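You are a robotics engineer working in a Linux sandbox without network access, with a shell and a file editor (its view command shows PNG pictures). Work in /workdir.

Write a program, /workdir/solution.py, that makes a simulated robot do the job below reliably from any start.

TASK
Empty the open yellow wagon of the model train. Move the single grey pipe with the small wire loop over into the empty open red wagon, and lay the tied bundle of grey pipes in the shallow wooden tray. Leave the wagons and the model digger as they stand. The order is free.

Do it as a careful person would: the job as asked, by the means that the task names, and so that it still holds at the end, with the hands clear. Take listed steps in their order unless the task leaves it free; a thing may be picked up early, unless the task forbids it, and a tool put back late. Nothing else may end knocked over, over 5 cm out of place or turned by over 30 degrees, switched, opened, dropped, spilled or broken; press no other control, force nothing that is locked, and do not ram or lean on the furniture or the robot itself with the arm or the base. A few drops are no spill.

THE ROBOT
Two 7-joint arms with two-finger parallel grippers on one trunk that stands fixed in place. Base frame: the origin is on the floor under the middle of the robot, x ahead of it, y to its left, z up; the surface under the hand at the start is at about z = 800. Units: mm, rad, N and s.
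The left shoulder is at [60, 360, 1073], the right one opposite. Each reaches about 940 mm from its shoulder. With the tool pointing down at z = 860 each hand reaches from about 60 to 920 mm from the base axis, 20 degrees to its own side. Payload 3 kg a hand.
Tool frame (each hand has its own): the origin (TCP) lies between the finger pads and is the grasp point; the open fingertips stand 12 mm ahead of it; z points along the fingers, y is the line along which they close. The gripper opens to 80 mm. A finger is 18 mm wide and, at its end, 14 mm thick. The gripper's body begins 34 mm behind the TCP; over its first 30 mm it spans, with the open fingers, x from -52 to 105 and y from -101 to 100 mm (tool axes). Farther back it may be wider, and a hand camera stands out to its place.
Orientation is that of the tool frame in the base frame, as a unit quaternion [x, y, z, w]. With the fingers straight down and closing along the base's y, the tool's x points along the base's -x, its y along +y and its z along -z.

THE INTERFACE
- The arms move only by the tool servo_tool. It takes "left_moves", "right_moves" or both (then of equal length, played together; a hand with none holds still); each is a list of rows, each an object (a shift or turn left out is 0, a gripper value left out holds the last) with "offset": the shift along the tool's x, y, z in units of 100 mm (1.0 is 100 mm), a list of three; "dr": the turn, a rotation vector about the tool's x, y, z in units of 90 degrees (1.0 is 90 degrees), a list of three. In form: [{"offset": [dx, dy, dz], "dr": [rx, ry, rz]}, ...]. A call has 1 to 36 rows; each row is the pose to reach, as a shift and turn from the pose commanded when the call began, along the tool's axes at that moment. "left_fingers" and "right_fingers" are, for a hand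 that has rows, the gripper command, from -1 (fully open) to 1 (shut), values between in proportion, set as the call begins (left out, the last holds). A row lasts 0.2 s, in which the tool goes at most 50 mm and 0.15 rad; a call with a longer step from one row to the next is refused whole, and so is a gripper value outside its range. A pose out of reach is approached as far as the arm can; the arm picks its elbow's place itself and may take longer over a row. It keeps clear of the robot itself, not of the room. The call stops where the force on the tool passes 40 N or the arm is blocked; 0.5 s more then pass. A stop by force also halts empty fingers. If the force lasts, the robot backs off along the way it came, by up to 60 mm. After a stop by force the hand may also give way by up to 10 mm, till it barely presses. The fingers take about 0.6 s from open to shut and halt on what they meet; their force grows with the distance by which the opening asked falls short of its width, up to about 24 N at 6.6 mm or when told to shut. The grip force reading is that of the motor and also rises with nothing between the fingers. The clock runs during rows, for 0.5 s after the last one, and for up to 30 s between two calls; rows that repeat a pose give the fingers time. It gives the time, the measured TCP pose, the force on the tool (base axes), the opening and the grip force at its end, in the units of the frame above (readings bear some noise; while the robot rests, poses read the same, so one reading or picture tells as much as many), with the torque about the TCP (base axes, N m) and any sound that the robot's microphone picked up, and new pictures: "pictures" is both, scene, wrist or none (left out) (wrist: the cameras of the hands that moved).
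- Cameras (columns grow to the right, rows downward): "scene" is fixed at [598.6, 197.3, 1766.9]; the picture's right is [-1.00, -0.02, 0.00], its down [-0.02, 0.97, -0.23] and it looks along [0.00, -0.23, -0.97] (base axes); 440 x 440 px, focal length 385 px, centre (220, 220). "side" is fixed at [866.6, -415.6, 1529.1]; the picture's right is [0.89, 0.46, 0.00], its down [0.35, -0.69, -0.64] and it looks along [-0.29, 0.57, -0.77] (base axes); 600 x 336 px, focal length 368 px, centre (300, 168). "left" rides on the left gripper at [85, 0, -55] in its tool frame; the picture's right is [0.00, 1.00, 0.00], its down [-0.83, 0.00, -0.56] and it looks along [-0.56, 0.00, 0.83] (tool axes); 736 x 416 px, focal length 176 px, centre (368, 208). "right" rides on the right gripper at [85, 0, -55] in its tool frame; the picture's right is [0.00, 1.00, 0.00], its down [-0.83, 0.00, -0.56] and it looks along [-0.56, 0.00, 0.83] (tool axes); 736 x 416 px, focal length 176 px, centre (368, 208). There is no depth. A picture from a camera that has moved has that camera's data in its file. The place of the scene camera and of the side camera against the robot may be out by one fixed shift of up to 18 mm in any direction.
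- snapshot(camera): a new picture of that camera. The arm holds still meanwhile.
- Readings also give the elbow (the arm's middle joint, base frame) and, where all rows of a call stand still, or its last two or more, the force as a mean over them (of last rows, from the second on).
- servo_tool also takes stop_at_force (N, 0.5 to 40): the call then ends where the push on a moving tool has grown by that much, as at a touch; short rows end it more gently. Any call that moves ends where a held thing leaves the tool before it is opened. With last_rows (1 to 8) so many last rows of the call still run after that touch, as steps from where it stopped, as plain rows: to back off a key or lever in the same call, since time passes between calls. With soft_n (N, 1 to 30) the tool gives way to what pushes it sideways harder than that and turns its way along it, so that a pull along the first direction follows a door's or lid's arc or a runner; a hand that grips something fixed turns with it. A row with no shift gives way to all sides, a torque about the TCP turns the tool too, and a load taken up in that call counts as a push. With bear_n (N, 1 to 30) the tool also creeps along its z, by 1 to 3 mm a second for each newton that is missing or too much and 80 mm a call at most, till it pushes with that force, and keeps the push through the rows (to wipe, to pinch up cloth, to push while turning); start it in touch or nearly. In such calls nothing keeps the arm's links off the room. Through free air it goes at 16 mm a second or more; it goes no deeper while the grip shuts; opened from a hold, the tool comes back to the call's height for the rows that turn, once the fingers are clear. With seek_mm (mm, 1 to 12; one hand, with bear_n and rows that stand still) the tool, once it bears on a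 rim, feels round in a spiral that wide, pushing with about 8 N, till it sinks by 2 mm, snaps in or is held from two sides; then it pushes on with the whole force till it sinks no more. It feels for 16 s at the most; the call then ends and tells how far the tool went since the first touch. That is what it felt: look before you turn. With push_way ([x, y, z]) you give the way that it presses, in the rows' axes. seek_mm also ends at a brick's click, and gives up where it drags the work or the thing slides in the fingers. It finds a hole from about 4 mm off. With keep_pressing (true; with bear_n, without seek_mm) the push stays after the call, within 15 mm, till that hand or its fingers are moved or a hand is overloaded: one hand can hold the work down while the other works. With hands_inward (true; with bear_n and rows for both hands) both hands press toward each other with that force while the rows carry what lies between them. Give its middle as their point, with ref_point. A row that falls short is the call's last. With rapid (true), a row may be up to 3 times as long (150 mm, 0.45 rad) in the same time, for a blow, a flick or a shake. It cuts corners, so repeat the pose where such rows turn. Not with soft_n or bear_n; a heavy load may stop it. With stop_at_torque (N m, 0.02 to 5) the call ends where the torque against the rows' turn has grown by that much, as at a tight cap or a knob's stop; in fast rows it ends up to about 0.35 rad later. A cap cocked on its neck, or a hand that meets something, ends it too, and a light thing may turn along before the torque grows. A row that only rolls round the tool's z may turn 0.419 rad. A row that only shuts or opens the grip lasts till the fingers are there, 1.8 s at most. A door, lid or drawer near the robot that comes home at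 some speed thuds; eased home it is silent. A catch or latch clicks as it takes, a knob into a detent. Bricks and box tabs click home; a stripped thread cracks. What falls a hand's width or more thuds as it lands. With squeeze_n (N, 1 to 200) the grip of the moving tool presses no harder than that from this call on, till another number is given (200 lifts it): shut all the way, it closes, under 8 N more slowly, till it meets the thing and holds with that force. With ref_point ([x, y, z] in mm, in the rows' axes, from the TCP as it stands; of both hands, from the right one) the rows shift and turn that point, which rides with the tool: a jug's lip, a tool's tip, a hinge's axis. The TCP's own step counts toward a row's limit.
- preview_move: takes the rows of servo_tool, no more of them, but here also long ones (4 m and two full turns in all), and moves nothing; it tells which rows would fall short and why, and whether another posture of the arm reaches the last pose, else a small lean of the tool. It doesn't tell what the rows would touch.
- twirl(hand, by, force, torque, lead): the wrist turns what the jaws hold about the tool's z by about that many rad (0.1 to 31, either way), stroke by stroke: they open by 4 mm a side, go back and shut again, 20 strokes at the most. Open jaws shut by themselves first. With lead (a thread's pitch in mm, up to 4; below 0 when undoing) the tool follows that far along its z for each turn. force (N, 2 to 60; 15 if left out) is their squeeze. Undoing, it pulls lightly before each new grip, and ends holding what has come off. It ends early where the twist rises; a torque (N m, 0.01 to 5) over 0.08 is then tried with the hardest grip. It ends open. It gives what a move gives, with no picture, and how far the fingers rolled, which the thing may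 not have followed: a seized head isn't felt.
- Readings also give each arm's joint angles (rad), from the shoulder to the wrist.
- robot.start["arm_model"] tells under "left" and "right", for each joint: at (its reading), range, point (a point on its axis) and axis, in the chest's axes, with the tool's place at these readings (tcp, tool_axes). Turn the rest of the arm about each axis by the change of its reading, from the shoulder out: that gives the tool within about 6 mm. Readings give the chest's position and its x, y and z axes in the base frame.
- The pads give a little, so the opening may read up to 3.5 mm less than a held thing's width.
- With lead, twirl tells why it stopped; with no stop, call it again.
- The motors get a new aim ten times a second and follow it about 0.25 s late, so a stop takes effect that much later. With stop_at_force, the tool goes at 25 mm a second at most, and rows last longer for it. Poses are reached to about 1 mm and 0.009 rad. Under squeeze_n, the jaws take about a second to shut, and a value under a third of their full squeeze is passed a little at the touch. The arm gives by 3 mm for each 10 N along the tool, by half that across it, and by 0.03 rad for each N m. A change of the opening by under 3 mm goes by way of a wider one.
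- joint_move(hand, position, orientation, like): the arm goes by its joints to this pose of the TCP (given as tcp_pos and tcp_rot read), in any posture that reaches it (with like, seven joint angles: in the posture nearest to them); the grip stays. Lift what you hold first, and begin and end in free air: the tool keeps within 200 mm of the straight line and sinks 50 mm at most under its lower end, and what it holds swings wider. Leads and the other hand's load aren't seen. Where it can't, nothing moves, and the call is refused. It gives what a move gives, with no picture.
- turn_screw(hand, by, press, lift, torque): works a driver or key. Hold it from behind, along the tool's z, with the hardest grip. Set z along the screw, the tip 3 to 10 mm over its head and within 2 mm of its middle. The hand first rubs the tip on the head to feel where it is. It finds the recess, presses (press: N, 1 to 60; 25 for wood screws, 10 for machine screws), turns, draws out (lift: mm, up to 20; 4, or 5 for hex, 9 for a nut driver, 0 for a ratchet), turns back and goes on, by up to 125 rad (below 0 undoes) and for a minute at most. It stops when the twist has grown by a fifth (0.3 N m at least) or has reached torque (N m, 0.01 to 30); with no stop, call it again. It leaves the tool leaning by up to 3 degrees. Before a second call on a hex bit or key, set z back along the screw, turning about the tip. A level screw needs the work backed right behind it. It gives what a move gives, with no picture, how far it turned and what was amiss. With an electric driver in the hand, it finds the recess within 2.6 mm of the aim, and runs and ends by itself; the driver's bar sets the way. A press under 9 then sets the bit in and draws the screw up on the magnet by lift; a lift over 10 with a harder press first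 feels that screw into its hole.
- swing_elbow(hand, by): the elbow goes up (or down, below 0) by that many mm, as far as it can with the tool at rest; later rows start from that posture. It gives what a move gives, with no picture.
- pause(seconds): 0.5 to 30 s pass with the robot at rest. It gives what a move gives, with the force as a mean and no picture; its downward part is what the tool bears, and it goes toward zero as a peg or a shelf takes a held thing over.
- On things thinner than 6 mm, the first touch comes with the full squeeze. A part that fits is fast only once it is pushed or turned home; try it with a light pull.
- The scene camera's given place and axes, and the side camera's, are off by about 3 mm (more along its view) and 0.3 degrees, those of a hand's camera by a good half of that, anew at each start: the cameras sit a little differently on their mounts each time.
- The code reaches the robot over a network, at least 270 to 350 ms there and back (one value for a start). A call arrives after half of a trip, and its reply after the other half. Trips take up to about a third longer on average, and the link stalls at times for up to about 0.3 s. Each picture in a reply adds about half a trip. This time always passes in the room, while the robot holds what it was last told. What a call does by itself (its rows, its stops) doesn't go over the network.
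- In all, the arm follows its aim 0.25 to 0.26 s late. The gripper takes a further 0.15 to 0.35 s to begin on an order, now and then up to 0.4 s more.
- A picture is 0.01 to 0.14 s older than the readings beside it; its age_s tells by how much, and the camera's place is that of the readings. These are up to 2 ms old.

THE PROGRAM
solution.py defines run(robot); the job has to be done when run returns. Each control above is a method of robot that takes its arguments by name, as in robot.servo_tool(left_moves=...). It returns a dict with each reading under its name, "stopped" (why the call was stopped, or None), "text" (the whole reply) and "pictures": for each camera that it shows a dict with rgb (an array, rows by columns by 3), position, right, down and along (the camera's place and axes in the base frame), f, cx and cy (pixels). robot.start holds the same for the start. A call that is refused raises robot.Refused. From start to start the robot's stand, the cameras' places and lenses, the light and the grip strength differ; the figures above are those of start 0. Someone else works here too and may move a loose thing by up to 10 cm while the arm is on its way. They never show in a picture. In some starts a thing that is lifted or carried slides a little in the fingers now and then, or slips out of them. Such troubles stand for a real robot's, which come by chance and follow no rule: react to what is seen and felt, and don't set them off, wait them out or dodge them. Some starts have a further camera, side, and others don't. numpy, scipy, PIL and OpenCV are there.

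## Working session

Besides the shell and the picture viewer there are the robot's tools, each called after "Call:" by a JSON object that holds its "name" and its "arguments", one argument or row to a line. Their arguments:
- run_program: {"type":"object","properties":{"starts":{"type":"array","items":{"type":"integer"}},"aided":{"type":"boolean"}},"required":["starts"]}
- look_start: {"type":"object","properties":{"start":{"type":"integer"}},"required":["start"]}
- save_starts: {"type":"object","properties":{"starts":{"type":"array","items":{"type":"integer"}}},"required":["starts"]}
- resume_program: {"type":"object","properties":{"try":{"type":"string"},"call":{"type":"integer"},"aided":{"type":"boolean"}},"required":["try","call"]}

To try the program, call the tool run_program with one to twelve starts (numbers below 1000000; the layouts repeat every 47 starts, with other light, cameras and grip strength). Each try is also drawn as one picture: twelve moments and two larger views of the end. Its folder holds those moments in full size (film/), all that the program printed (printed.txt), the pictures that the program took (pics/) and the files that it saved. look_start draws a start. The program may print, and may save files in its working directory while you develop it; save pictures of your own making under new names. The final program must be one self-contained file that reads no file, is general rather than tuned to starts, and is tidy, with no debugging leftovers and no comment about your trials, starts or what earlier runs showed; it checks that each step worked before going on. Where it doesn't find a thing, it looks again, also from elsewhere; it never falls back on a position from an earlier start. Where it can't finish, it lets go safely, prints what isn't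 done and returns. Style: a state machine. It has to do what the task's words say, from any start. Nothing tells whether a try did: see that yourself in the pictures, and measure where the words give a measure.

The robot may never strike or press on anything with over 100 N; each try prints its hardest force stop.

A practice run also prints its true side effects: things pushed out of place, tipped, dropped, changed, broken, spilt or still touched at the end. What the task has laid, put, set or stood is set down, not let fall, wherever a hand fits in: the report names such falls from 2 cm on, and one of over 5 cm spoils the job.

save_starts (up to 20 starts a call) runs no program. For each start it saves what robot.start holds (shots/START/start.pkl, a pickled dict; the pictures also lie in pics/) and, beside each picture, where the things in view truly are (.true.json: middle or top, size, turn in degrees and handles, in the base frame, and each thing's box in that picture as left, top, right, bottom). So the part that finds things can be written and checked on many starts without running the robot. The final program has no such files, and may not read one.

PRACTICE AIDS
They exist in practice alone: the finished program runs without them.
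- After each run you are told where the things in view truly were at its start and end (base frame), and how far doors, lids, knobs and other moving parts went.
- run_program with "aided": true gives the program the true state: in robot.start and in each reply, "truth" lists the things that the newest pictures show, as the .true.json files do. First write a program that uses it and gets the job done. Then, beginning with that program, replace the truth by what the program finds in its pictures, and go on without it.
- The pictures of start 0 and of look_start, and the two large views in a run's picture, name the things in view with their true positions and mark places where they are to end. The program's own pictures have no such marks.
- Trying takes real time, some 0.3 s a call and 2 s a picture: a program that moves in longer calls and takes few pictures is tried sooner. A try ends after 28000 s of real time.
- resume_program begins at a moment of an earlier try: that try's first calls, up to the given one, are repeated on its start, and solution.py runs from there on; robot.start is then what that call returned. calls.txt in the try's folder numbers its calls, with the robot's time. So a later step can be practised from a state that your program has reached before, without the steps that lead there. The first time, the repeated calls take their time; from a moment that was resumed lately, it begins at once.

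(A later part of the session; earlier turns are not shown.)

```bash
cd /workdir; ls; ls dev; wc -l dev/p1.py dev/p2.py dev/wrap.py; cat dev/mk.sh; cat dev/p1.py
```

```text
dev
pics
runs
shots
solution.py
start0
aided1.py
aided2_body.py
base.py
cloud0.pkl
colstat.py
common.py
data.py
dump.py
ev.py
m0.png
m1.png
m2.png
mk.sh
mont.py
p1.py
p2.py
roll_body.py
see.py
sol.py
st.py
stereo_body.py
summ.py
t1.py
t10.py
t11.py
t12.py
t13.py
t14.py
t2.py
t3.py
t4.py
t5.py
t6.py
t7.py
t8.py
t9.py
vis.py
wrap.py
z.png
  396 dev/p1.py
  544 dev/p2.py
   55 dev/wrap.py
  995 total
#!/bin/bash
cd /workdir/dev; cat p1.py p2.py > sol.py
if [ "$1" = final ]; then cp sol.py ../solution.py; else cat sol.py wrap.py $1 > ../solution.py; fi
"""Empty the yellow wagon: the tied bundle goes into the tray, the looped pipe into the red wagon.

The left hand does the work and looks with its own camera. Wagons, tray, pipe and bundle are found
by fitting their shapes to the pictures; whatever else stands near the track is measured by stereo
and kept clear of. Lengths are in mm, angles in degrees, poses are 4 x 4 matrices in the base frame.
"""
import itertools
from collections import namedtuple

import cv2
import numpy as np
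from numpy.linalg import inv, norm
from scipy.spatial import cKDTree
from scipy.spatial.transform import Rotation

TABLE = 800.0
RADIUS = 10.0
SOCKET = 11.5


# ---------------------------------------------------------------- geometry

def frame(origin=(0, 0, 0), yaw=0.0, pitch=0.0, roll=0.0):
    pose = np.eye(4)
    pose[:3, :3] = Rotation.from_euler("ZYX", [yaw, pitch, roll], degrees=True).as_matrix()
    pose[:3, 3] = origin
    return pose


def angles(pose):
    """Yaw, pitch and roll."""
    return Rotation.from_matrix(pose[:3, :3]).as_euler("ZYX", degrees=True)


def apply(pose, points):
    return np.asarray(points, float) @ pose[:3, :3].T + pose[:3, 3]


def shifted(pose, by):
    return frame(by) @ pose


def between(start, end, step, turn=7.0):
    """Even steps from one pose to another, the last of them being the end."""
    twist = Rotation.from_matrix(start[:3, :3].T @ end[:3, :3]).as_rotvec()
    shift = end[:3, 3] - start[:3, 3]
    count = int(max(norm(shift) / step, np.degrees(norm(twist)) / turn)) + 1
    poses = []
    for part in np.arange(1, count + 1) / count:
        pose = shifted(start, shift * part)
        pose[:3, :3] = start[:3, :3] @ Rotation.from_rotvec(twist * part).as_matrix()
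        poses.append(pose)
    return poses


def hand_down(point, heading, lean=0.0):
    """The tool pointing down, its camera on the side of the heading, leaning to that side."""
    return frame(point, heading, lean, 180)


def toward_camera(pose):
    """A long thing's pose with x turned to the end on which the left hand carries its camera easily."""
    return pose if (angles(pose)[0] - 45) % 360 < 180 else pose @ frame(yaw=180)


def level(pose):
    return frame(pose[:3, 3], angles(pose)[0])


def grid(xs, ys, zs):
    return np.array(list(itertools.product(xs, ys, zs)), float)


def unit(vectors):
    return vectors / np.maximum(norm(vectors, axis=-1, keepdims=True), 1e-9)


def ramp(values, zero, one):
    return np.clip((values - zero) / (one - zero), 0, 1)


def tool_pose(reply, hand="left"):
    pose = frame(reply[hand + "_tcp_pos"])
    pose[:3, :3] = Rotation.from_quat(reply[hand + "_tcp_rot"]).as_matrix()
    return pose


# ---------------------------------------------------------------- pictures

class View:
    """A picture of the left hand's camera, as colour maps that can be read at points in space."""

    def __init__(self, reply, calibration=None):
        picture = reply["pictures"]["left"]
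        self.tool, self.opening = tool_pose(reply), reply["left_opening"]
        self.place = np.array(picture["position"], float)
        self.axes = np.array([picture[name] for name in ("right", "down", "along")], float)
        self.focal = picture["f"]
        self.centre = np.array([picture["cx"], picture["cy"]]) - 0.5
        rgb = cv2.GaussianBlur(picture["rgb"].astype(np.float32), (0, 0), 0.7) + 4
        self.maps = {"rgb": rgb}
        self.calibration = cast, column = calibration or (self.colour_cast(), self.finger_column())
        pads = apply(self.tool, (7, 0, 4))
        error = (self.pixels(pads)[0] - column) * ((pads - self.place) @ self.axes[2]) / self.focal
        self.place += self.axes[0] * error
        rgb /= cast
        red, green, blue = np.log(rgb).transpose(2, 0, 1)
        warm, ruddy = green - blue, red - green
        self.maps.update(
            blue=blue.copy(),
            grey=ramp(np.maximum(warm, ruddy), 0.2, -0.02),
            yellow=ramp(warm, 0.3, 1.0) * ramp(ruddy, 0.15, 0.3),
            red=ramp(ruddy - warm, 0.05, 0.3),
            wood=ramp(warm + ruddy, 0.35, 0.65) * ramp(warm, 1.0, 0.8) * ramp(warm - ruddy, -0.1, 0.05))
        hidden = self.hand_outline(rgb.shape[:2])
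        for values in self.maps.values():
            values[hidden] = np.nan

    def colour_cast(self):
        """Read off the hand's white body along the picture's lower edge."""
        body = self.maps["rgb"][-45:-5, 150:-150].reshape(-1, 3)
        logs = np.log(body[body.max(1) <= np.median(body.max(1))])
        return np.exp(np.median(logs - logs.mean(1, keepdims=True), axis=0))

    def finger_column(self):
        """The column about which the two fingers mirror; it shows how the camera sits on its mount."""
        pad = grid([7], np.arange(-4, 20, 0.25) + self.opening / 2, range(-8, 16)).reshape(-1, 24, 3)
        offsets = np.arange(-8, 8.1, 0.25)
        points = np.array([[pad * [1, side, 1] + [0, offset, 0] for side in (-1, 1)] for offset in offsets])
        edges = np.abs(np.diff(np.log(self.read("rgb", apply(self.tool, points)) + 6), axis=2)).mean(-1)
        edges = edges.reshape(len(offsets), 2, -1)
        edges = unit(edges - edges.mean(-1, keepdims=True))
        offset = offsets[(edges[:, 0] * edges[:, 1]).sum(-1).argmax()]
        return self.pixels(apply(self.tool, (7, offset, 4)))[0]

    def hand_outline(self, shape):
        pad = grid((-8, 7), (1, 14), (12, -5))
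        shank = np.r_[grid((-8, 7), (8, 14), (0,)), grid((-10, 11), (13, 27), (-34,))]
        parts = [(part + [0, self.opening / 2, 0]) * [1, side, 1] for part in (pad, shank) for side in (-1, 1)]
        mask = np.zeros(shape, np.uint8)
        for part in parts:
            hull = cv2.convexHull(self.pixels(apply(self.tool, part)).round().astype(np.int32))
            cv2.fillConvexPoly(mask, hull, 1)
        mask[int(self.pixels(apply(self.tool, (16, 0, -34)))[1]):] = 1
        return cv2.dilate(mask, np.ones((3, 3), np.uint8)) > 0

    def pixels(self, points):
        seen = (points - self.place) @ self.axes.T
        return seen[..., :2] * (self.focal / np.maximum(seen[..., 2:], 1.0)) + self.centre

    def read(self, name, points):
        """A map's values at points (n, ..., 3); NaN where the camera does not see."""
        pixels = self.pixels(points).astype(np.float32).reshape(len(points), -1, 2)
        values = cv2.remap(self.maps[name], pixels, None, cv2.INTER_LINEAR, borderValue=(np.nan,) * 3)
        return values.reshape(points.shape[:-1] + values.shape[2:])

    def read_on(self, name, poses, points):
        """The same for points (n or 1, ..., 3) that are given in the axes of n poses."""
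        placed = points.reshape(len(points), -1, 3) @ poses[:, :3, :3].transpose(0, 2, 1) + poses[:, None, :3, 3]
        return self.read(name, placed.reshape((len(poses),) + points.shape[1:]))

    def eye(self, poses):
        """The camera's place in the axes of each pose."""
        return np.einsum("nji,nj->ni", poses[:, :3, :3], self.place - poses[:, :3, 3])


# ---------------------------------------------------------------- shapes

class Box:
    """An open box of one colour. Its origin is the middle of its bed; x runs along it."""

    def __init__(self, name, colour, size, wall, bed, rim, foot, seen):
        self.name, self.colour, self.size = name, colour, np.array(size, float)
        self.inside = self.size / 2 - wall
        self.bed, self.rim, self.foot, self.seen = bed, rim, foot, seen
        run = np.linspace(-0.9, 0.9, 14)
        sides = [(run, 0 * run + s) for s in (-1, 1)] + [(0 * run + s, run) for s in (-1, 1)]
        self.outline = np.concatenate([np.c_[x, y] for x, y in sides]) * self.size / 2
        self.outward = np.repeat([[0, -1], [0, 1], [-1, 0], [1, 0]], len(run), axis=0)
        (length, width), (x, y) = self.size / 2, self.inside
        self.walls = np.r_[grid(np.arange(-length, length, 4), (-width, -y, y, width), (rim, rim - 8)),
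                           grid((-length, -x, x, length), np.arange(-width, width, 4), (rim, rim - 8))]

    def score(self, view, poses):
        """How sharply the colour ends along the box's outline."""
        facing = ((view.eye(poses)[:, None, :2] - self.outline) * self.outward).sum(2) > 0
        gaps = np.array([[-1.0], [1.0]]) * [1.5, 4.0, 8.0]
        points = np.empty((len(poses), len(self.outline), 2, 3, 3))
        points[..., :2] = self.outline[:, None, None] + self.outward[:, None, None] * gaps[..., None]
        points[..., 2] = np.where(facing, self.foot, self.rim)[..., None, None]
        values = view.read_on(self.colour, poses, points)
        return np.nan_to_num(values[:, :, 0] - values[:, :, 1]).mean((1, 2))


class Load:
    """Parallel grey pipes with white wire or string round them.

    The origin is the middle of the top pipe's axis; x runs to the end with the sockets.
    """

    colour = "grey"

    def __init__(self, name, size, centres, ties, tie_radius, tie_weight, rest, opening, seen):
        self.name, self.size, self.centres = name, np.array(size, float), np.array(centres, float)
        self.tie_weight, self.rest, self.opening, self.seen = tie_weight, rest, opening, seen
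        self.round = len(centres) == 1
        self.stations = [x for x in np.linspace(-95, 72, 40 // (1 + len(centres))) if np.abs(x - np.array(ties)).min() > 6]
        turns = np.radians(np.arange(0, 360, 30))
        circle = np.c_[0 * turns, np.sin(turns), np.cos(turns)]
        self.radial = np.tile(circle, (2, 1))
        self.facing = np.repeat([[-1.0, 0, 0], [1.0, 0, 0]], len(circle), axis=0)
        self.rims = size[0] / 2 * self.facing + self.radial * np.repeat([[RADIUS], [SOCKET]], len(circle), axis=0)
        self.skins = np.array([(grid(np.linspace(-0.5, 0.5, 29) * size[0], [y], [z])[:, None] + RADIUS * circle)
                               for y, z in centres]).reshape(len(centres), -1, 3)
        normals = np.r_[circle, circle[:1]][:, 1:]
        hull = self.centres[(normals @ self.centres.T).argmax(1)] + tie_radius * normals
        run = np.r_[0, np.cumsum(norm(np.diff(hull, axis=0), axis=1))]
        even = np.linspace(0, run[-1], 30, endpoint=False)
        self.ring = np.c_[np.interp(even, run, hull[:, 0]), np.interp(even, run, hull[:, 1])]
        self.ring_normals = (np.roll(self.ring, -1, 0) - np.roll(self.ring, 1, 0))[:, ::-1] * [-1, 1]
        self.ties = np.zeros((1, len(self.ring), len(ties), 3, 3))
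        self.ties[..., 0] = np.array(ties)[:, None] + [0, -6, 6]
        self.ties[..., 1:] = self.ring[:, None, None]

    def score(self, view, poses):
        eye = view.eye(poses)
        facing = ((eye[:, None, 1:] - self.ring) * self.ring_normals).sum(-1) > 0
        blue = view.read_on("blue", poses, self.ties)
        white = np.nan_to_num(np.clip(blue[..., 0] - blue[..., 1:].max(-1), 0, 1)).mean(-1)
        return (0.75 * edge_evidence(view, poses, *self.sides(eye)) + 0.25 * edge_evidence(view, poses, *self.ends(eye))
                + self.tie_weight * (white * facing).sum(1) / np.maximum(facing.sum(1), 1))

    def sides(self, eye):
        """The lines along which each pipe turns away from the eye: points, outward, outline, visible."""
        to_eye = eye[:, None, 1:] - self.centres
        sine = np.minimum(RADIUS / norm(to_eye, axis=-1, keepdims=True), 1)[:, :, None]
        toward = unit(to_eye)[:, :, None]
        normal = sine * toward + np.sqrt(1 - sine ** 2) * toward[..., ::-1] * [[-1, 1], [1, -1]]
        limb = (self.centres[:, None] + RADIUS * normal).reshape(len(eye), -1, 2)
        ray, others = unit(limb - eye[:, None, 1:])[:, :, None], self.centres - limb[:, :, None]
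        crossed = np.abs(others[..., 0] * ray[..., 1] - others[..., 1] * ray[..., 0]) < RADIUS - 0.5
        covered = (crossed & ((others * ray).sum(-1) < 0)).any(-1)
        points = np.zeros(limb.shape[:2] + (len(self.stations), 3))
        outward = np.zeros_like(points)
        points[..., 0], points[..., 1:] = self.stations, limb[:, :, None]
        outward[..., 1:] = normal.reshape(len(eye), -1, 1, 2)
        flags = [np.repeat(flag, len(self.stations), axis=1) for flag in (~crossed.any(-1), ~covered)]
        return [points.reshape(len(eye), -1, 3), outward.reshape(len(eye), -1, 3)] + flags

    def ends(self, eye):
        """The same for the arcs that close the outline at both ends."""
        sight = eye[:, None] - self.rims
        outline = ((sight * self.radial).sum(-1) > 0) != ((sight * self.facing).sum(-1) > 0)
        outward = unit(np.cross(np.cross(self.radial, self.facing), sight))
        outward *= np.sign((outward * (self.radial + self.facing)).sum(-1, keepdims=True))
        return np.broadcast_to(self.rims, sight.shape), outward, outline, outline


def edge_evidence(view, poses, points, outward, outline, visible):
    """How well a grey thing's edges show: a step in colour, with grey inside and less grey outside."""
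    pixel = norm(points - view.eye(poses)[:, None], axis=-1, keepdims=True) / view.focal
    rgb = view.read_on("rgb", poses, points[:, :, None] + (outward * pixel)[:, :, None] * [[-1], [1]])
    step = np.nan_to_num(norm(rgb[:, :, 0] - rgb[:, :, 1], axis=-1) / (rgb.mean((2, 3)) + 15))
    gaps = np.array([[-1.5], [-4.0], [-7.5], [1.5], [4.0], [7.5]])
    grey = view.read_on("grey", poses, points[:, :, None] + outward[:, :, None] * gaps)
    contrast = np.nan_to_num(grey[..., :3] - grey[..., 3:]).mean(-1)
    evidence = 0.4 * np.log1p(3 * step) * np.nan_to_num(grey[..., 1]) * visible + contrast * outline
    return evidence.sum(1) / np.maximum(visible.sum(1), 1)


YELLOW = Box("yellow wagon", "yellow", (250, 94), wall=4, bed=52, rim=11, foot=-13, seen=0.32)
RED = Box("red wagon", "red", (250, 94), wall=4, bed=52, rim=11, foot=-13, seen=0.4)
TRAY = Box("wooden tray", "wood", (250, 124), wall=6, bed=3, rim=17, foot=-3, seen=0.45)
BOXES = (YELLOW, RED, TRAY)
PIPE = Load("looped pipe", (200, 20), [(0, 0)], ties=[88], tie_radius=12, tie_weight=0.3,
            rest=frame((0, 0, 10.5), pitch=-0.6), opening=30, seen=0.55)
BUNDLE = Load("tied bundle", (208, 43), [(0, 0), (-11.5, -18.5), (11.5, -18.5)], ties=[-66.5, 37], tie_radius=11,
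              tie_weight=0.6, rest=frame((0, 0, 30), pitch=-1.2), opening=36, seen=0.7)


# ---------------------------------------------------------------- finding things

def refine(model, views, pose, spread, rounds=16, count=120, pivot=0.0):
    """Shift and turn a shape (spread: along, then about its x, y, z) till it fits best: score, pose."""
    random = np.random.default_rng(0)
    mean, cover = np.zeros(6), np.eye(6)
    for _ in range(rounds):
        steps = random.multivariate_normal(mean, cover, count)
        steps[0] = mean
        moves = np.tile(np.eye(4), (count, 1, 1))
        moves[:, :3, 3] = (steps * spread)[:, :3]
        moves[:, :3, :3] = Rotation.from_rotvec((steps * spread)[:, 3:], degrees=True).as_matrix()
        poses = pose @ frame((pivot, 0, 0)) @ moves @ frame((-pivot, 0, 0))
        scores = np.mean([model.score(view, poses) for view in views], axis=0)
        best = np.argsort(-scores)[:count // 7]
        cover = 0.5 * cover + 0.5 * (steps[best] - mean).T @ (steps[best] - mean) / len(best)
        mean = steps[best].mean(0)
    return scores[best[0]], poses[best[0]]


def likely_places(model, views, height, centre, reach, count, cell=4.0):
    """Where on a level plane a patch of a shape's colour and size stands out most: x, y and yaw."""
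    run = np.arange(-reach - 140, reach + 141, cell)
    plane = np.dstack([*np.meshgrid(centre[0] + run, centre[1] + run), np.full((len(run),) * 2, height)])
    colour = np.ma.masked_invalid([view.read(model.colour, plane) for view in views]).mean(0)
    colour = colour.filled(0.5 if model.colour == "grey" else 0).astype(np.float32)
    x, y = np.meshgrid(*[np.arange(-140, 141, cell)] * 2)
    yaws, answers = np.arange(-90, 90, 5), []
    for yaw in np.radians(yaws):
        beyond = np.maximum(np.abs(x * np.cos(yaw) + y * np.sin(yaw)) - model.size[0] / 2,
                            np.abs(y * np.cos(yaw) - x * np.sin(yaw)) - model.size[1] / 2)
        inner, outer = (beyond < 0) & (beyond > -24), (beyond > 2) & (beyond < 14)
        answers.append(cv2.filter2D(colour, -1, inner / inner.sum() - outer / outer.sum()))
    answer = np.where(norm(plane[..., :2] - centre[:2], axis=-1) <= reach, np.max(answers, axis=0), -1)
    places = []
    for _ in range(count):
        best = np.unravel_index(answer.argmax(), answer.shape)
        places.append((*plane[best][:2], yaws[np.argmax([a[best] for a in answers])]))
        answer[norm(plane - plane[best], axis=-1) < 35] = -1
    return places


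def find_box(box, views, centre, reach, count):
    """Fits of a box round a point, the best first."""
    bed = TABLE + box.bed
    fits = [refine(box, views, frame((x, y, bed), yaw), (6, 6, 0, 0, 0, 2.5))
            for x, y, yaw in likely_places(box, views, bed + box.rim / 2, centre, reach, count)]
    return sorted(fits, key=lambda fit: -fit[0])


def find_load(model, views, centre, reach, count):
    """Fits of the pipe or the bundle round a point, on the table, on a wagon or between the two; the best first."""
    fits, roll = [], 0 if model.round else 8
    for ground in TABLE + np.array([3, 30, 55]):
        top = ground + model.rest[2, 3]
        for x, y, yaw in likely_places(model, views, (ground + RADIUS + top) / 2, centre, reach, count):
            fits += [refine(model, views, frame((x, y, top), yaw + flip), (8, 7, 8, roll, 3, 3), rounds=9)
                     for flip in (0, 180)]
    fits.sort(key=lambda fit: -fit[0])
    fits = [refine(model, views, pose, (6, 3, 5, roll, 2.5, 1.5)) for _, pose in fits[:3 * count]]
    return sorted(fits, key=lambda fit: -fit[0])


def loop_roll(views, pose):
    """How far the pipe has rolled about its x from the loop standing up; 0 unless the wires clearly say otherwise."""
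    rolls = np.arange(-114, 115, 6)
    trials = itertools.product(rolls, range(84, 93, 2), (-1, 0, 1))
    poses = np.array([pose @ frame((along, aside, 0), roll=roll) for roll, along, aside in trials])
    tip, feet = np.array([0, 0, 28.5]), np.array([[0, -11.0, 5], [0, 11.0, 5]])
    wires = tip + (feet - tip)[:, None] * np.linspace(0.02, 0.65, 9)[:, None]
    white = 0
    for view in views:
        sight = wires - view.eye(poses)[:, None, None]
        across = unit(np.cross((feet - tip)[:, None], sight)) * norm(sight, axis=-1, keepdims=True) / view.focal
        blue = view.read_on("blue", poses, wires[:, :, None] + across[:, :, :, None] * [[0], [-2], [2]])
        white = white + np.nan_to_num(np.clip(blue[..., 0] - blue[..., 1:].max(-1), 0, 0.3)).mean(2) / len(views)
    shown = np.sqrt(white.prod(1)).reshape(len(rolls), -1).max(1)
    clear = shown.max() > max(0.08, 1.4 * shown[np.abs(rolls) <= 18].max())
    return rolls[shown.argmax()] if clear else 0


def sag(view, pose, along):
    """By how much the held pipe's far end hangs: the gleam on its top runs smoothly up to that end."""
    drops = np.arange(22, -5, -0.25)
    poses = np.array([pose @ frame((along, 0, 0), pitch=-drop) for drop in drops])
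    top = np.array([[(-88 - along, y, np.sqrt(RADIUS ** 2 - y ** 2)) for y in np.linspace(-5, 5, 5)]])
    shade = np.log(view.read_on("rgb", poses, top))
    smooth = np.abs(shade[6:] + shade[:-6] - 2 * shade[3:-3]).mean((1, 2)) < 0.12
    return 0.0 if smooth.all() else max(drops[3 + smooth.argmin()] - 1, 0.0)


def standing_things(views):
    """Points on whatever stands above the wagons' rims, from a row of pictures matched with their neighbours."""
    depths = 1 / np.linspace(1 / 170, 1 / 560, 90)
    rows, columns = np.mgrid[120:350, 168:568]
    clouds = []
    for before, middle, after in zip(views, views[1:], views[2:]):
        rays = np.dstack([(np.dstack([columns, rows]) - middle.centre) / middle.focal, np.ones(rows.shape)])
        rays = rays @ middle.axes
        own = np.log(middle.maps["rgb"][rows, columns])
        costs = np.empty((2, len(depths)) + rows.shape, np.float32)
        for (side, other), (k, depth) in itertools.product(enumerate((before, after)), enumerate(depths)):
            unlike = np.abs(np.log(other.read("rgb", middle.place + rays * depth)) - own).mean(2)
            costs[side, k] = cv2.blur(np.fmin(unlike, 0.4), (5, 5))
        cost = costs.mean(0)
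        best = cost.argmin(0)
        rival = np.where(np.abs(np.arange(len(depths))[:, None, None] - best) > 5, cost, 1).min(0)
        sure = (np.ptp(costs.argmin(1), axis=0) <= 4) & (cost.min(0) < 0.9 * rival - 0.006)
        sure &= (best > 0) & (best < len(depths) - 1)
        cloud = (middle.place + rays * depths[best][..., None])[sure]
        clouds.append(cloud[cloud[:, 2] > TABLE + 68])
    points = np.concatenate(clouds)
    points = points[sum(cKDTree(cloud).query(points)[0] < 5 for cloud in clouds) >= 2]
    points = points[cKDTree(points).query_ball_point(points, 8, return_length=True) >= 20]
    points = np.unique((points / 4).round(), axis=0) * 4
    return points[cKDTree(points).query_ball_point(points, 16, return_length=True) >= 24]
```

```bash
cd /workdir; sed -n 1,430p dev/p2.py
```

```text
# ---------------------------------------------------------------- planning

# The hand as boxes (low corner, high corner) in the tool frame, mirrored in y.
FINGER = np.array([[(-9, 0, -5), (9, 14, 12)], [(-10, 5, -20), (11, 21, -5)], [(-10, 10, -34), (11, 27, -20)]], float)
BODY = np.array([[(-32, -101, -103), (32, 101, -34)], [(-52, -16, -85), (-32, 16, -42)],
                 [(32, -65, -95), (105, 65, -34)], [(-52, -90, -400), (52, 90, -103)]], float)
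CORNERS = np.concatenate([grid(*part.T) for part in BODY])
SHOULDER, REACH = np.array([60.0, 360.0, 1073.0]), 790.0
TOO_TIGHT = 0.7
HOVER = 45.0
HEADROOM = 22.0

# along: where on the load; hold: the tool in the load's axes; way: the tool's poses from hovering to gripping;
# spot: where the load is to lie, in the axes of its goal.
Grasp = namedtuple("Grasp", "along hold way spot")


class Trouble(Exception):
    """A step cannot be made or did not go as planned."""


def gap(parts, points):
    """The least distance from some points to parts of the hand; below 0 inside."""
    points = np.c_[points[:, 0], np.abs(points[:, 1]), points[:, 2]]
    beyond = np.maximum(parts[:, None, 0] - points, points - parts[:, None, 1])
    return (norm(np.maximum(beyond, 0), axis=-1) + np.minimum(beyond.max(-1), 0)).min(initial=99)


def tightness(tool, opening, obstacles):
    """0 where the hand keeps its distance from all obstacles (points, for fingers, for body), 1 where it touches."""
    fingers, worst = FINGER + [0, opening / 2, 0], 0.0
    for points, finger_gap, body_gap in obstacles:
        near = apply(inv(tool), points[norm(points[:, :2] - tool[:2, 3], axis=1) < 200])
        worst = max(worst, 1 - gap(fingers, near) / finger_gap, 1 - gap(BODY, near) / body_gap)
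    return worst


def tip_depth(lean):
    """How far under the TCP the lowest edge of the fingertips is."""
    return 12 * np.cos(np.radians(lean)) + 9 * np.sin(np.radians(lean))


class Scene:
    """What is known of the table: the poses of boxes and loads, and points on everything else."""

    def __init__(self):
        self.poses, self.cloud = {}, np.empty((0, 3))
        self.height_error = {}

    def away(self):
        """The level direction across the track, away from the robot."""
        red, yellow = self.poses[RED][:3, 3], self.poses[YELLOW][:3, 3]
        across = unit(np.cross((0, 0, 1), yellow - red))
        return across * np.sign(across @ red)

    def past_track(self, points):
        return (points - self.poses[RED][:3, 3]) @ self.away()

    def set_cloud(self, points):
        """Keep what is not cargo. Only near sides are seen, so what hangs in the air goes on behind and above."""
        points = points[self.past_track(points) > -60]
        for wagon in (YELLOW, RED):
            local = apply(inv(self.poses[wagon]), points)
            points = points[(np.abs(local[:, :2]) > wagon.size / 2 + 18).any(1) | (local[:, 2] > 60)]
        hanging, away = points[points[:, 2] > TABLE + 140], self.away()
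        points = np.concatenate([points] + [hanging + away * far + (0, 0, up)
                                            for far in range(0, 90, 14) for up in range(-14, 90, 14)])
        self.cloud = points[np.unique((points / 8).round(), axis=0, return_index=True)[1]]

    def allows(self, tool):
        """The hand stays within its reach and does not go behind the train."""
        return norm(apply(tool, (0, 0, -200)) - SHOULDER) < REACH and self.past_track(tool[:3, 3]) < 50

    def could_lie(self, load, pose):
        """A load is not under a wagon's bed or behind the train, and the single pipe is not one of the bundle's."""
        skin = apply(pose, load.skins.reshape(-1, 3))
        for wagon in (YELLOW, RED):
            local = apply(inv(self.poses[wagon]), skin)
            if ((np.abs(local[:, :2]) < wagon.inside - 6).all(1) & (local[:, 2] < -12)).any():
                return False
        if load is PIPE and (np.abs(apply(inv(self.poses[BUNDLE]), pose[:3, 3])[:2]) < (110, 28)).all():
            return False
        return self.past_track(pose[:3, 3]) < 50 and skin[:, 2].min() > TABLE - 15

    def walls(self):
        return np.concatenate([apply(self.poses[box], box.walls) for box in BOXES])

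    def skin(self, load):
        return apply(self.poses[load], load.skins.reshape(-1, 3))

    def lies_in(self, load, box):
        """Whether the load lies on the box's bed and not on a rim."""
        local = inv(self.poses[box]) @ self.poses[load]
        spare = (box.inside - np.abs(apply(local, load.skins.reshape(-1, 3))[:, :2])).min()
        _, pitch, roll = angles(local) - angles(load.rest)
        flat = abs(pitch) < (4 if spare > 5 else 2) and abs(roll) < 9
        return spare > -5 and flat and abs(local[2, 3] - load.rest[2, 3]) < 9

    def set_load(self, load, pose):
        """Note a measured load. In a box its height is known, which also tells the camera's error in height."""
        self.poses[load] = shifted(pose, (0, 0, -self.height_error.get(load, 0)))
        for box in BOXES:
            if self.lies_in(load, box):
                self.poses[load] = frame((*pose[:2, 3], TABLE + box.bed), angles(pose)[0]) @ load.rest
                self.height_error.setdefault(load, pose[2, 3] - self.poses[load][2, 3])

    def free_air(self):
        """Obstacles for moves that are to touch nothing."""
        low = [self.walls()] + [self.skin(load) for load in (PIPE, BUNDLE) if load in self.poses]
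        return [(self.cloud, 28, 28), (np.concatenate(low), 20, 20)]

    def close_by(self, load, pose):
        """Obstacles for a hand at a load that lies at this pose."""
        lowest = apply(pose, load.skins.reshape(-1, 3))[:, 2].min()
        ground = apply(level(pose), grid(np.arange(-110, 190, 8), np.arange(-104, 105, 8), [lowest - pose[2, 3]]))
        under = apply(pose, load.skins[1:].reshape(-1, 3))
        return [(self.cloud, 14, 14), (self.walls(), 6, 12), (ground, 1.5, 8), (under, 1.5, 8)]


def plan_looks(scene, pose):
    """Two poses of the open hand from which to see a place. If there is no room above it, one gives way
    toward its end and the other toward its side."""
    pose, obstacles, looks = level(toward_camera(pose)), scene.free_air(), []
    far = 38 * np.sign(pose[:3, 1] @ scene.away() or 1)
    shifts = grid(np.arange(0, 211, 15), np.arange(-180, 181, 15), [0])
    for aside, weights in ((far, (1, 2, 0)), (-far, (2, 1, 0))):
        for shift in shifts[norm(shifts * weights, axis=1).argsort()]:
            tool = pose @ hand_down(shift + (0, aside, 135), 0)
            apart = all(norm(tool[:3, 3] - other[:3, 3]) > 60 for other in looks)
            if apart and scene.allows(tool) and tightness(tool, 80, obstacles) == 0:
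                looks.append(tool)
                break
        else:
            raise Trouble("there is no room to look")
    return looks


def plan_route(scene, start, end, opening):
    """Waypoints for the empty hand: straight if there is room, else round by the side or from above."""
    shifts = [(0, 0, 60), (-100, 0, 0), (-200, 0, 40), start[:3, 0] * 90 + (0, 0, 50), end[:3, 0] * 90 + (0, 0, 50)]
    routes = [[end]] + [[shifted(pose, by) for pose in corners] + [end]
                        for by in shifts for corners in ([start], [end], [start, end])]
    obstacles = scene.free_air()
    limit = max(0.5, tightness(start, opening, obstacles), tightness(end, opening, obstacles)) + 0.15
    least, best = np.inf, None
    for route in routes:
        poses = [pose for leg in zip([start] + route, route) for pose in between(*leg, 15)]
        if len(poses) < least and all(scene.allows(pose) for pose in route):
            tight = np.array([tightness(pose, opening, obstacles) for pose in poses])
            if tight.max() < limit and len(poses) + 60 * tight @ tight < least:
                least, best = len(poses) + 60 * tight @ tight, route
    if best is None:
        raise Trouble("there is no clear way for the hand")
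    return best


def plan_grasp(scene, load, goal, avoid):
    """The plainest grip on the top pipe that leaves the hand room both where the load lies and at its goal.

    A pipe that lies too near a wall for a finger is first pushed off it, with the fingertips just over the rim.
    """
    pose, bed = toward_camera(scene.poses[load]), toward_camera(scene.poses[goal])
    here = scene.close_by(load, pose)
    rest = frame((0, 0, load.rest[2, 3]))
    there = scene.close_by(load, bed @ rest)
    spots = [frame((along, aside, 0)) @ rest for along in (0, 6, 11) for aside in (0, -8, 8)]

    def holds():
        for along, lean, roll, depth in itertools.product((0, 20, -20, 40, -40, 60, 70, 78), (0, 7, 14),
                                                          (0, -6, 6, -12, 12, -18, 18), (6, 7.5)):
            awkward = abs(along) / (40 if load.round else 15) + lean / 40 + abs(roll) / 2 + 2 * (depth - 6)
            awkward += 2 * sum(abs(along - other) < 15 for other in avoid)
            yield awkward, along, lean, depth, frame(roll=roll) @ hand_down((along, 0, depth), 0, lean)

    def laying(hold, spot):
        tight = max(tightness(shifted(bed @ spot @ hold, (0, 0, rise)), load.opening, there) for rise in (0, 30))
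        return tight, norm(spot[:2, 3]) / 40

    def taking(hold, rise, push):
        grip = pose @ frame((0, push, 0)) @ hold
        way = [pose @ frame((0, 0, height)) @ hold for height in (HOVER, rise + 8)]
        if push:
            play = np.sign(push) * (load.opening / 2 - RADIUS - 1)
            way += [pose @ frame((0, aside, rise)) @ hold for aside in (0, push + play)]
        checked = [shifted(tool, (0, 0, 4.5)) for tool in way] + [grip]
        return max(tightness(tool, load.opening, here) for tool in checked), abs(push) / 20, way + [grip]

    def cost(option):
        return np.inf if option[0] > TOO_TIGHT else 20 * option[0] ** 2 + option[1]

    least, best = np.inf, None
    for awkward, along, lean, depth, hold in sorted(holds(), key=lambda option: option[0]):
        if awkward >= least:
            break
        lay = min((laying(hold, spot) + (spot,) for spot in spots), key=cost)
        if awkward + cost(lay) >= least:
            continue
        rise = YELLOW.rim + 1.6 + tip_depth(lean) - RADIUS - depth
        take = min((taking(hold, rise, push) for push in (range(-28, 29, 4) if load.round else [0])), key=cost)
        if awkward + cost(lay) + cost(take) < least:
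            least, best = awkward + cost(lay) + cost(take), Grasp(along, hold, take[2], lay[2])
    return best


def plan_carry(scene, load, start, spot, grasp):
    """The load's poses from where it is to above its spot, each with the height of what lies under it.

    It stays low, so that it cannot fall far, and comes in from the camera's side. A load that is held
    off its middle rides with its far end raised.
    """
    tilt = frame(pitch=4 * grasp.along / 70)
    ahead = np.clip(apply(inv(spot), start[:3, 3])[0], 0, 150)
    walls, routes = scene.walls(), []
    for aside in (0, -30, 30, -90, 90):
        corners = [start, level(start) @ tilt, spot @ frame((ahead, aside, 0)) @ tilt, spot]
        poses = [start] + [pose for leg in zip(corners, corners[1:]) for pose in between(*leg, 22)]
        below = [walls[(np.abs(apply(inv(level(pose)), walls)[:, :2]) < load.size / 2 + 25).all(1), 2] for pose in poses]
        grounds = [heights.max(initial=TABLE + TRAY.bed + TRAY.rim) for heights in below]
        route = [(pose, max(grounds[max(k - 1, 0):k + 2])) for k, pose in enumerate(poses)]
        tools = [carrying_pose(load, pose, ground, grasp.hold) for pose, ground in route]
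        tight = sum(tightness(tool, 20, [(scene.cloud, 14, 14)]) ** 2 for tool in tools)
        routes.append((abs(aside) / 30 + 20 * tight, route))
    return min(routes, key=lambda option: option[0])[1]


def carrying_pose(load, pose, ground, hold):
    """The tool's pose that keeps the load and the hand just clear over the ground."""
    lowest = np.r_[apply(pose, load.skins.reshape(-1, 3)), apply(pose @ hold, CORNERS)][:, 2].min()
    return shifted(pose @ hold, (0, 0, ground + HEADROOM - lowest))


# ---------------------------------------------------------------- the arm

class Arm:
    def __init__(self, robot):
        self.robot, self.reply, self.calibration = robot, robot.start, None

    @property
    def pose(self):
        return tool_pose(self.reply)

    @property
    def opening(self):
        return self.reply["left_opening"]

    @property
    def holding(self):
        return 14 < self.opening < 26 and self.reply["left_finger_force"] > 3

    def move(self, way, step=40.0, opening=None, wait=1, hand="left", **options):
        """Go through some poses; False if the move was cut short."""
        poses = [pose for leg in zip([tool_pose(self.reply, hand)] + way, way) for pose in between(*leg, step)]
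        poses = np.array(poses + poses[-1:] * wait)
        if opening is not None:
            options[hand + "_fingers"] = 1 - opening / 40
        for first in range(0, len(poses), 36):
            options[hand + "_moves"] = [
                {"offset": (move[:3, 3] / 100).tolist(),
                 "dr": (Rotation.from_matrix(move[:3, :3]).as_rotvec(degrees=True) / 90).tolist()}
                for move in inv(tool_pose(self.reply, hand)) @ poses[first:first + 36]]
            self.reply = self.robot.servo_tool(**options)
            if self.reply["stopped"]:
                return False
        return True

    def go(self, way, hand="left", **options):
        """The same, for moves that have to arrive."""
        done = self.move(way, hand=hand, **options)
        if not done or norm(tool_pose(self.reply, hand)[:3, 3] - way[-1][:3, 3]) > 12:
            raise Trouble(f"the {hand} hand did not get where it was sent")

    def ease(self, pose):
        """Go to a pose exactly, feeling the way; False at a touch."""
        for part in (0, 0.4, 0.4):
            if not self.move([shifted(pose, part * (self.pose - pose)[:3, 3])], step=10, stop_at_force=3):
                return False
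            if (np.abs(apply(inv(pose), self.pose[:3, 3])) < (3, 0.5, 0.7)).all():
                break
        return True

    def set_opening(self, opening):
        self.move([self.pose], opening=opening, wait=4)

    def look(self):
        self.move([self.pose], wait=0, pictures="wrist")
        view = View(self.reply, self.calibration)
        self.calibration = view.calibration
        return view


# ---------------------------------------------------------------- the job

HIGH = TABLE + 300
STATIONS = [(450, 150), (450, -50), (520, 350), (400, -200), (350, 300)]
MOST_TROUBLES = 10
MOST_GRASPS = 7


class Job:
    """The state machine: each state is a method that returns the next one, or None at the end."""

    def __init__(self, robot):
        self.robot, self.arm, self.scene = robot, Arm(robot), Scene()
        self.goals = {BUNDLE: TRAY, PIPE: RED}
        self.open = list(self.goals)
        self.grasps = dict.fromkeys(self.goals, 0)
        self.troubles = self.surveys = self.rollings = 0
        self.load = self.goal = self.grasp = self.hold = None
        self.guesses, self.avoid, self.route = [], [], []
        self.searches = self.looks = 0

    def run(self):
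        state = self.park
        while state:
            try:
                state = state()
            except (Trouble, self.robot.Refused) as trouble:
                print(f"Trouble: {trouble}.")
                self.troubles += 1
                state = self.recover if self.troubles <= MOST_TROUBLES + 2 else None
        for load in self.open:
            print(f"Not done: the {load.name} is not known to lie in the {self.goals[load].name}.")

    def travel(self, end, opening=80):
        self.arm.go(plan_route(self.scene, self.arm.pose, end, max(opening, self.arm.opening)), opening=opening)

    def look_from_station(self, number):
        station = hand_down((*STATIONS[number % len(STATIONS)], HIGH), 180)
        if len(self.scene.cloud):
            self.travel(station)
        else:
            self.arm.go([shifted(self.arm.pose, (0, 0, max(HIGH - self.arm.pose[2, 3], 0))), station], opening=80)
        return self.arm.look()

    def inspect(self, pose):
        """Two close views of a place; the boxes there are measured anew."""
        views = []
        for tool in sorted(plan_looks(self.scene, pose), key=lambda tool: norm(tool[:3, 3] - self.arm.pose[:3, 3])):
            self.travel(tool)
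            views.append(self.arm.look())
        for box in BOXES:
            if norm(self.scene.poses[box][:2, 3] - pose[:2, 3]) < 200:
                self.track(box, views, gain=0)
        return views

    def track(self, box, views, gain):
        """Fit a box again round its last place; True if it was found somewhere else."""
        known = self.scene.poses[box]
        score, pose = refine(box, views, known, (3, 2, 0, 0, 0, 0.7))
        other_score, other = find_box(box, views, known[:3, 3], 130, 2)[0]
        moved = other_score > max(score + 0.1, 0.25)
        if moved or (score > 0.25 and not gain):
            self.scene.poses[box] = other if moved else pose
        return norm(self.scene.poses[box][:2, 3] - known[:2, 3]) > 10

    def fits(self, views, centre, reach, count):
        """The possible fits of the present load, the best first."""
        return [fit for fit in find_load(self.load, views, centre, reach, count) if self.scene.could_lie(self.load, fit[1])]

    def park(self):
        """Take the right hand out of the way."""
        aside = tool_pose(self.arm.reply, "right")[1, 3]
        self.arm.go([hand_down((400, y, HIGH), 180) for y in (aside, -480)], hand="right")
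        return self.survey

    def survey(self):
        """Find the wagons and the tray, from as many stations as it takes."""
        views = []
        for number in range(len(STATIONS)):
            views.append(self.look_from_station(number + self.surveys))
            for box in BOXES:
                score, pose = find_box(box, views[-1:], views[-1].tool[:3, 3] + (100, -50, 0), 480, 4)[0]
                if box not in self.scene.poses and score > box.seen:
                    self.scene.poses[box] = pose
            if all(box in self.scene.poses for box in BOXES):
                return self.scan
        print("Not found:", ", ".join(box.name for box in BOXES if box not in self.scene.poses))
        return None

    def scan(self):
        """Pass along the train and measure what stands round it and hangs over it."""
        red, yellow = self.scene.poses[RED][:3, 3], self.scene.poses[YELLOW][:3, 3]
        back = -self.scene.away()
        heading, views = np.degrees(np.arctan2(back[1], back[0])), []
        for point in np.linspace(red, yellow, 7) + back * (190 + 15 * (self.surveys % 2)) + (0, 0, 208):
            self.travel(hand_down(point, heading, 25))
            views.append(self.arm.look())
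        self.surveys += 1
        self.scene.set_cloud(standing_things(views))
        return self.choose

    def choose(self):
        """Take up the first load that is not known to be in place."""
        if not self.open:
            return self.withdraw
        self.load, self.goal = self.open[0], self.goals[self.open[0]]
        if not self.grasps[self.load]:
            self.inspect(self.scene.poses[self.goal])
        self.guesses = [self.scene.poses.get(self.load, self.scene.poses[YELLOW])]
        self.searches = self.looks = 0
        return self.locate

    def locate(self):
        """Measure the load from close by and decide what it needs."""
        if not self.guesses:
            return self.search
        load, scene, guess = self.load, self.scene, self.guesses.pop(0)
        views = self.inspect(guess)
        fits = self.fits(views, guess[:3, 3], 140, 2)
        if not fits or fits[0][0] < load.seen:
            return self.locate
        scene.set_load(load, fits[0][1])
        self.looks += 1
        off = inv(toward_camera(guess)) @ toward_camera(scene.poses[load])
        if self.looks < 3 and (norm(off[:2, 3]) > 45 or abs(angles(off)[0]) > 20):
            self.guesses.insert(0, scene.poses[load])
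            return self.locate
        if not scene.lies_in(load, self.goal):
            return self.approach
        self.roll = loop_roll(views, fits[0][1]) if load.round else 0
        if abs(self.roll) > 50 and self.rollings < 3:
            return self.stand_loop_up
        self.open.remove(load)
        return self.choose

    def search(self):
        """Look for the load from afar and note the likeliest places."""
        if self.searches >= len(STATIONS):
```

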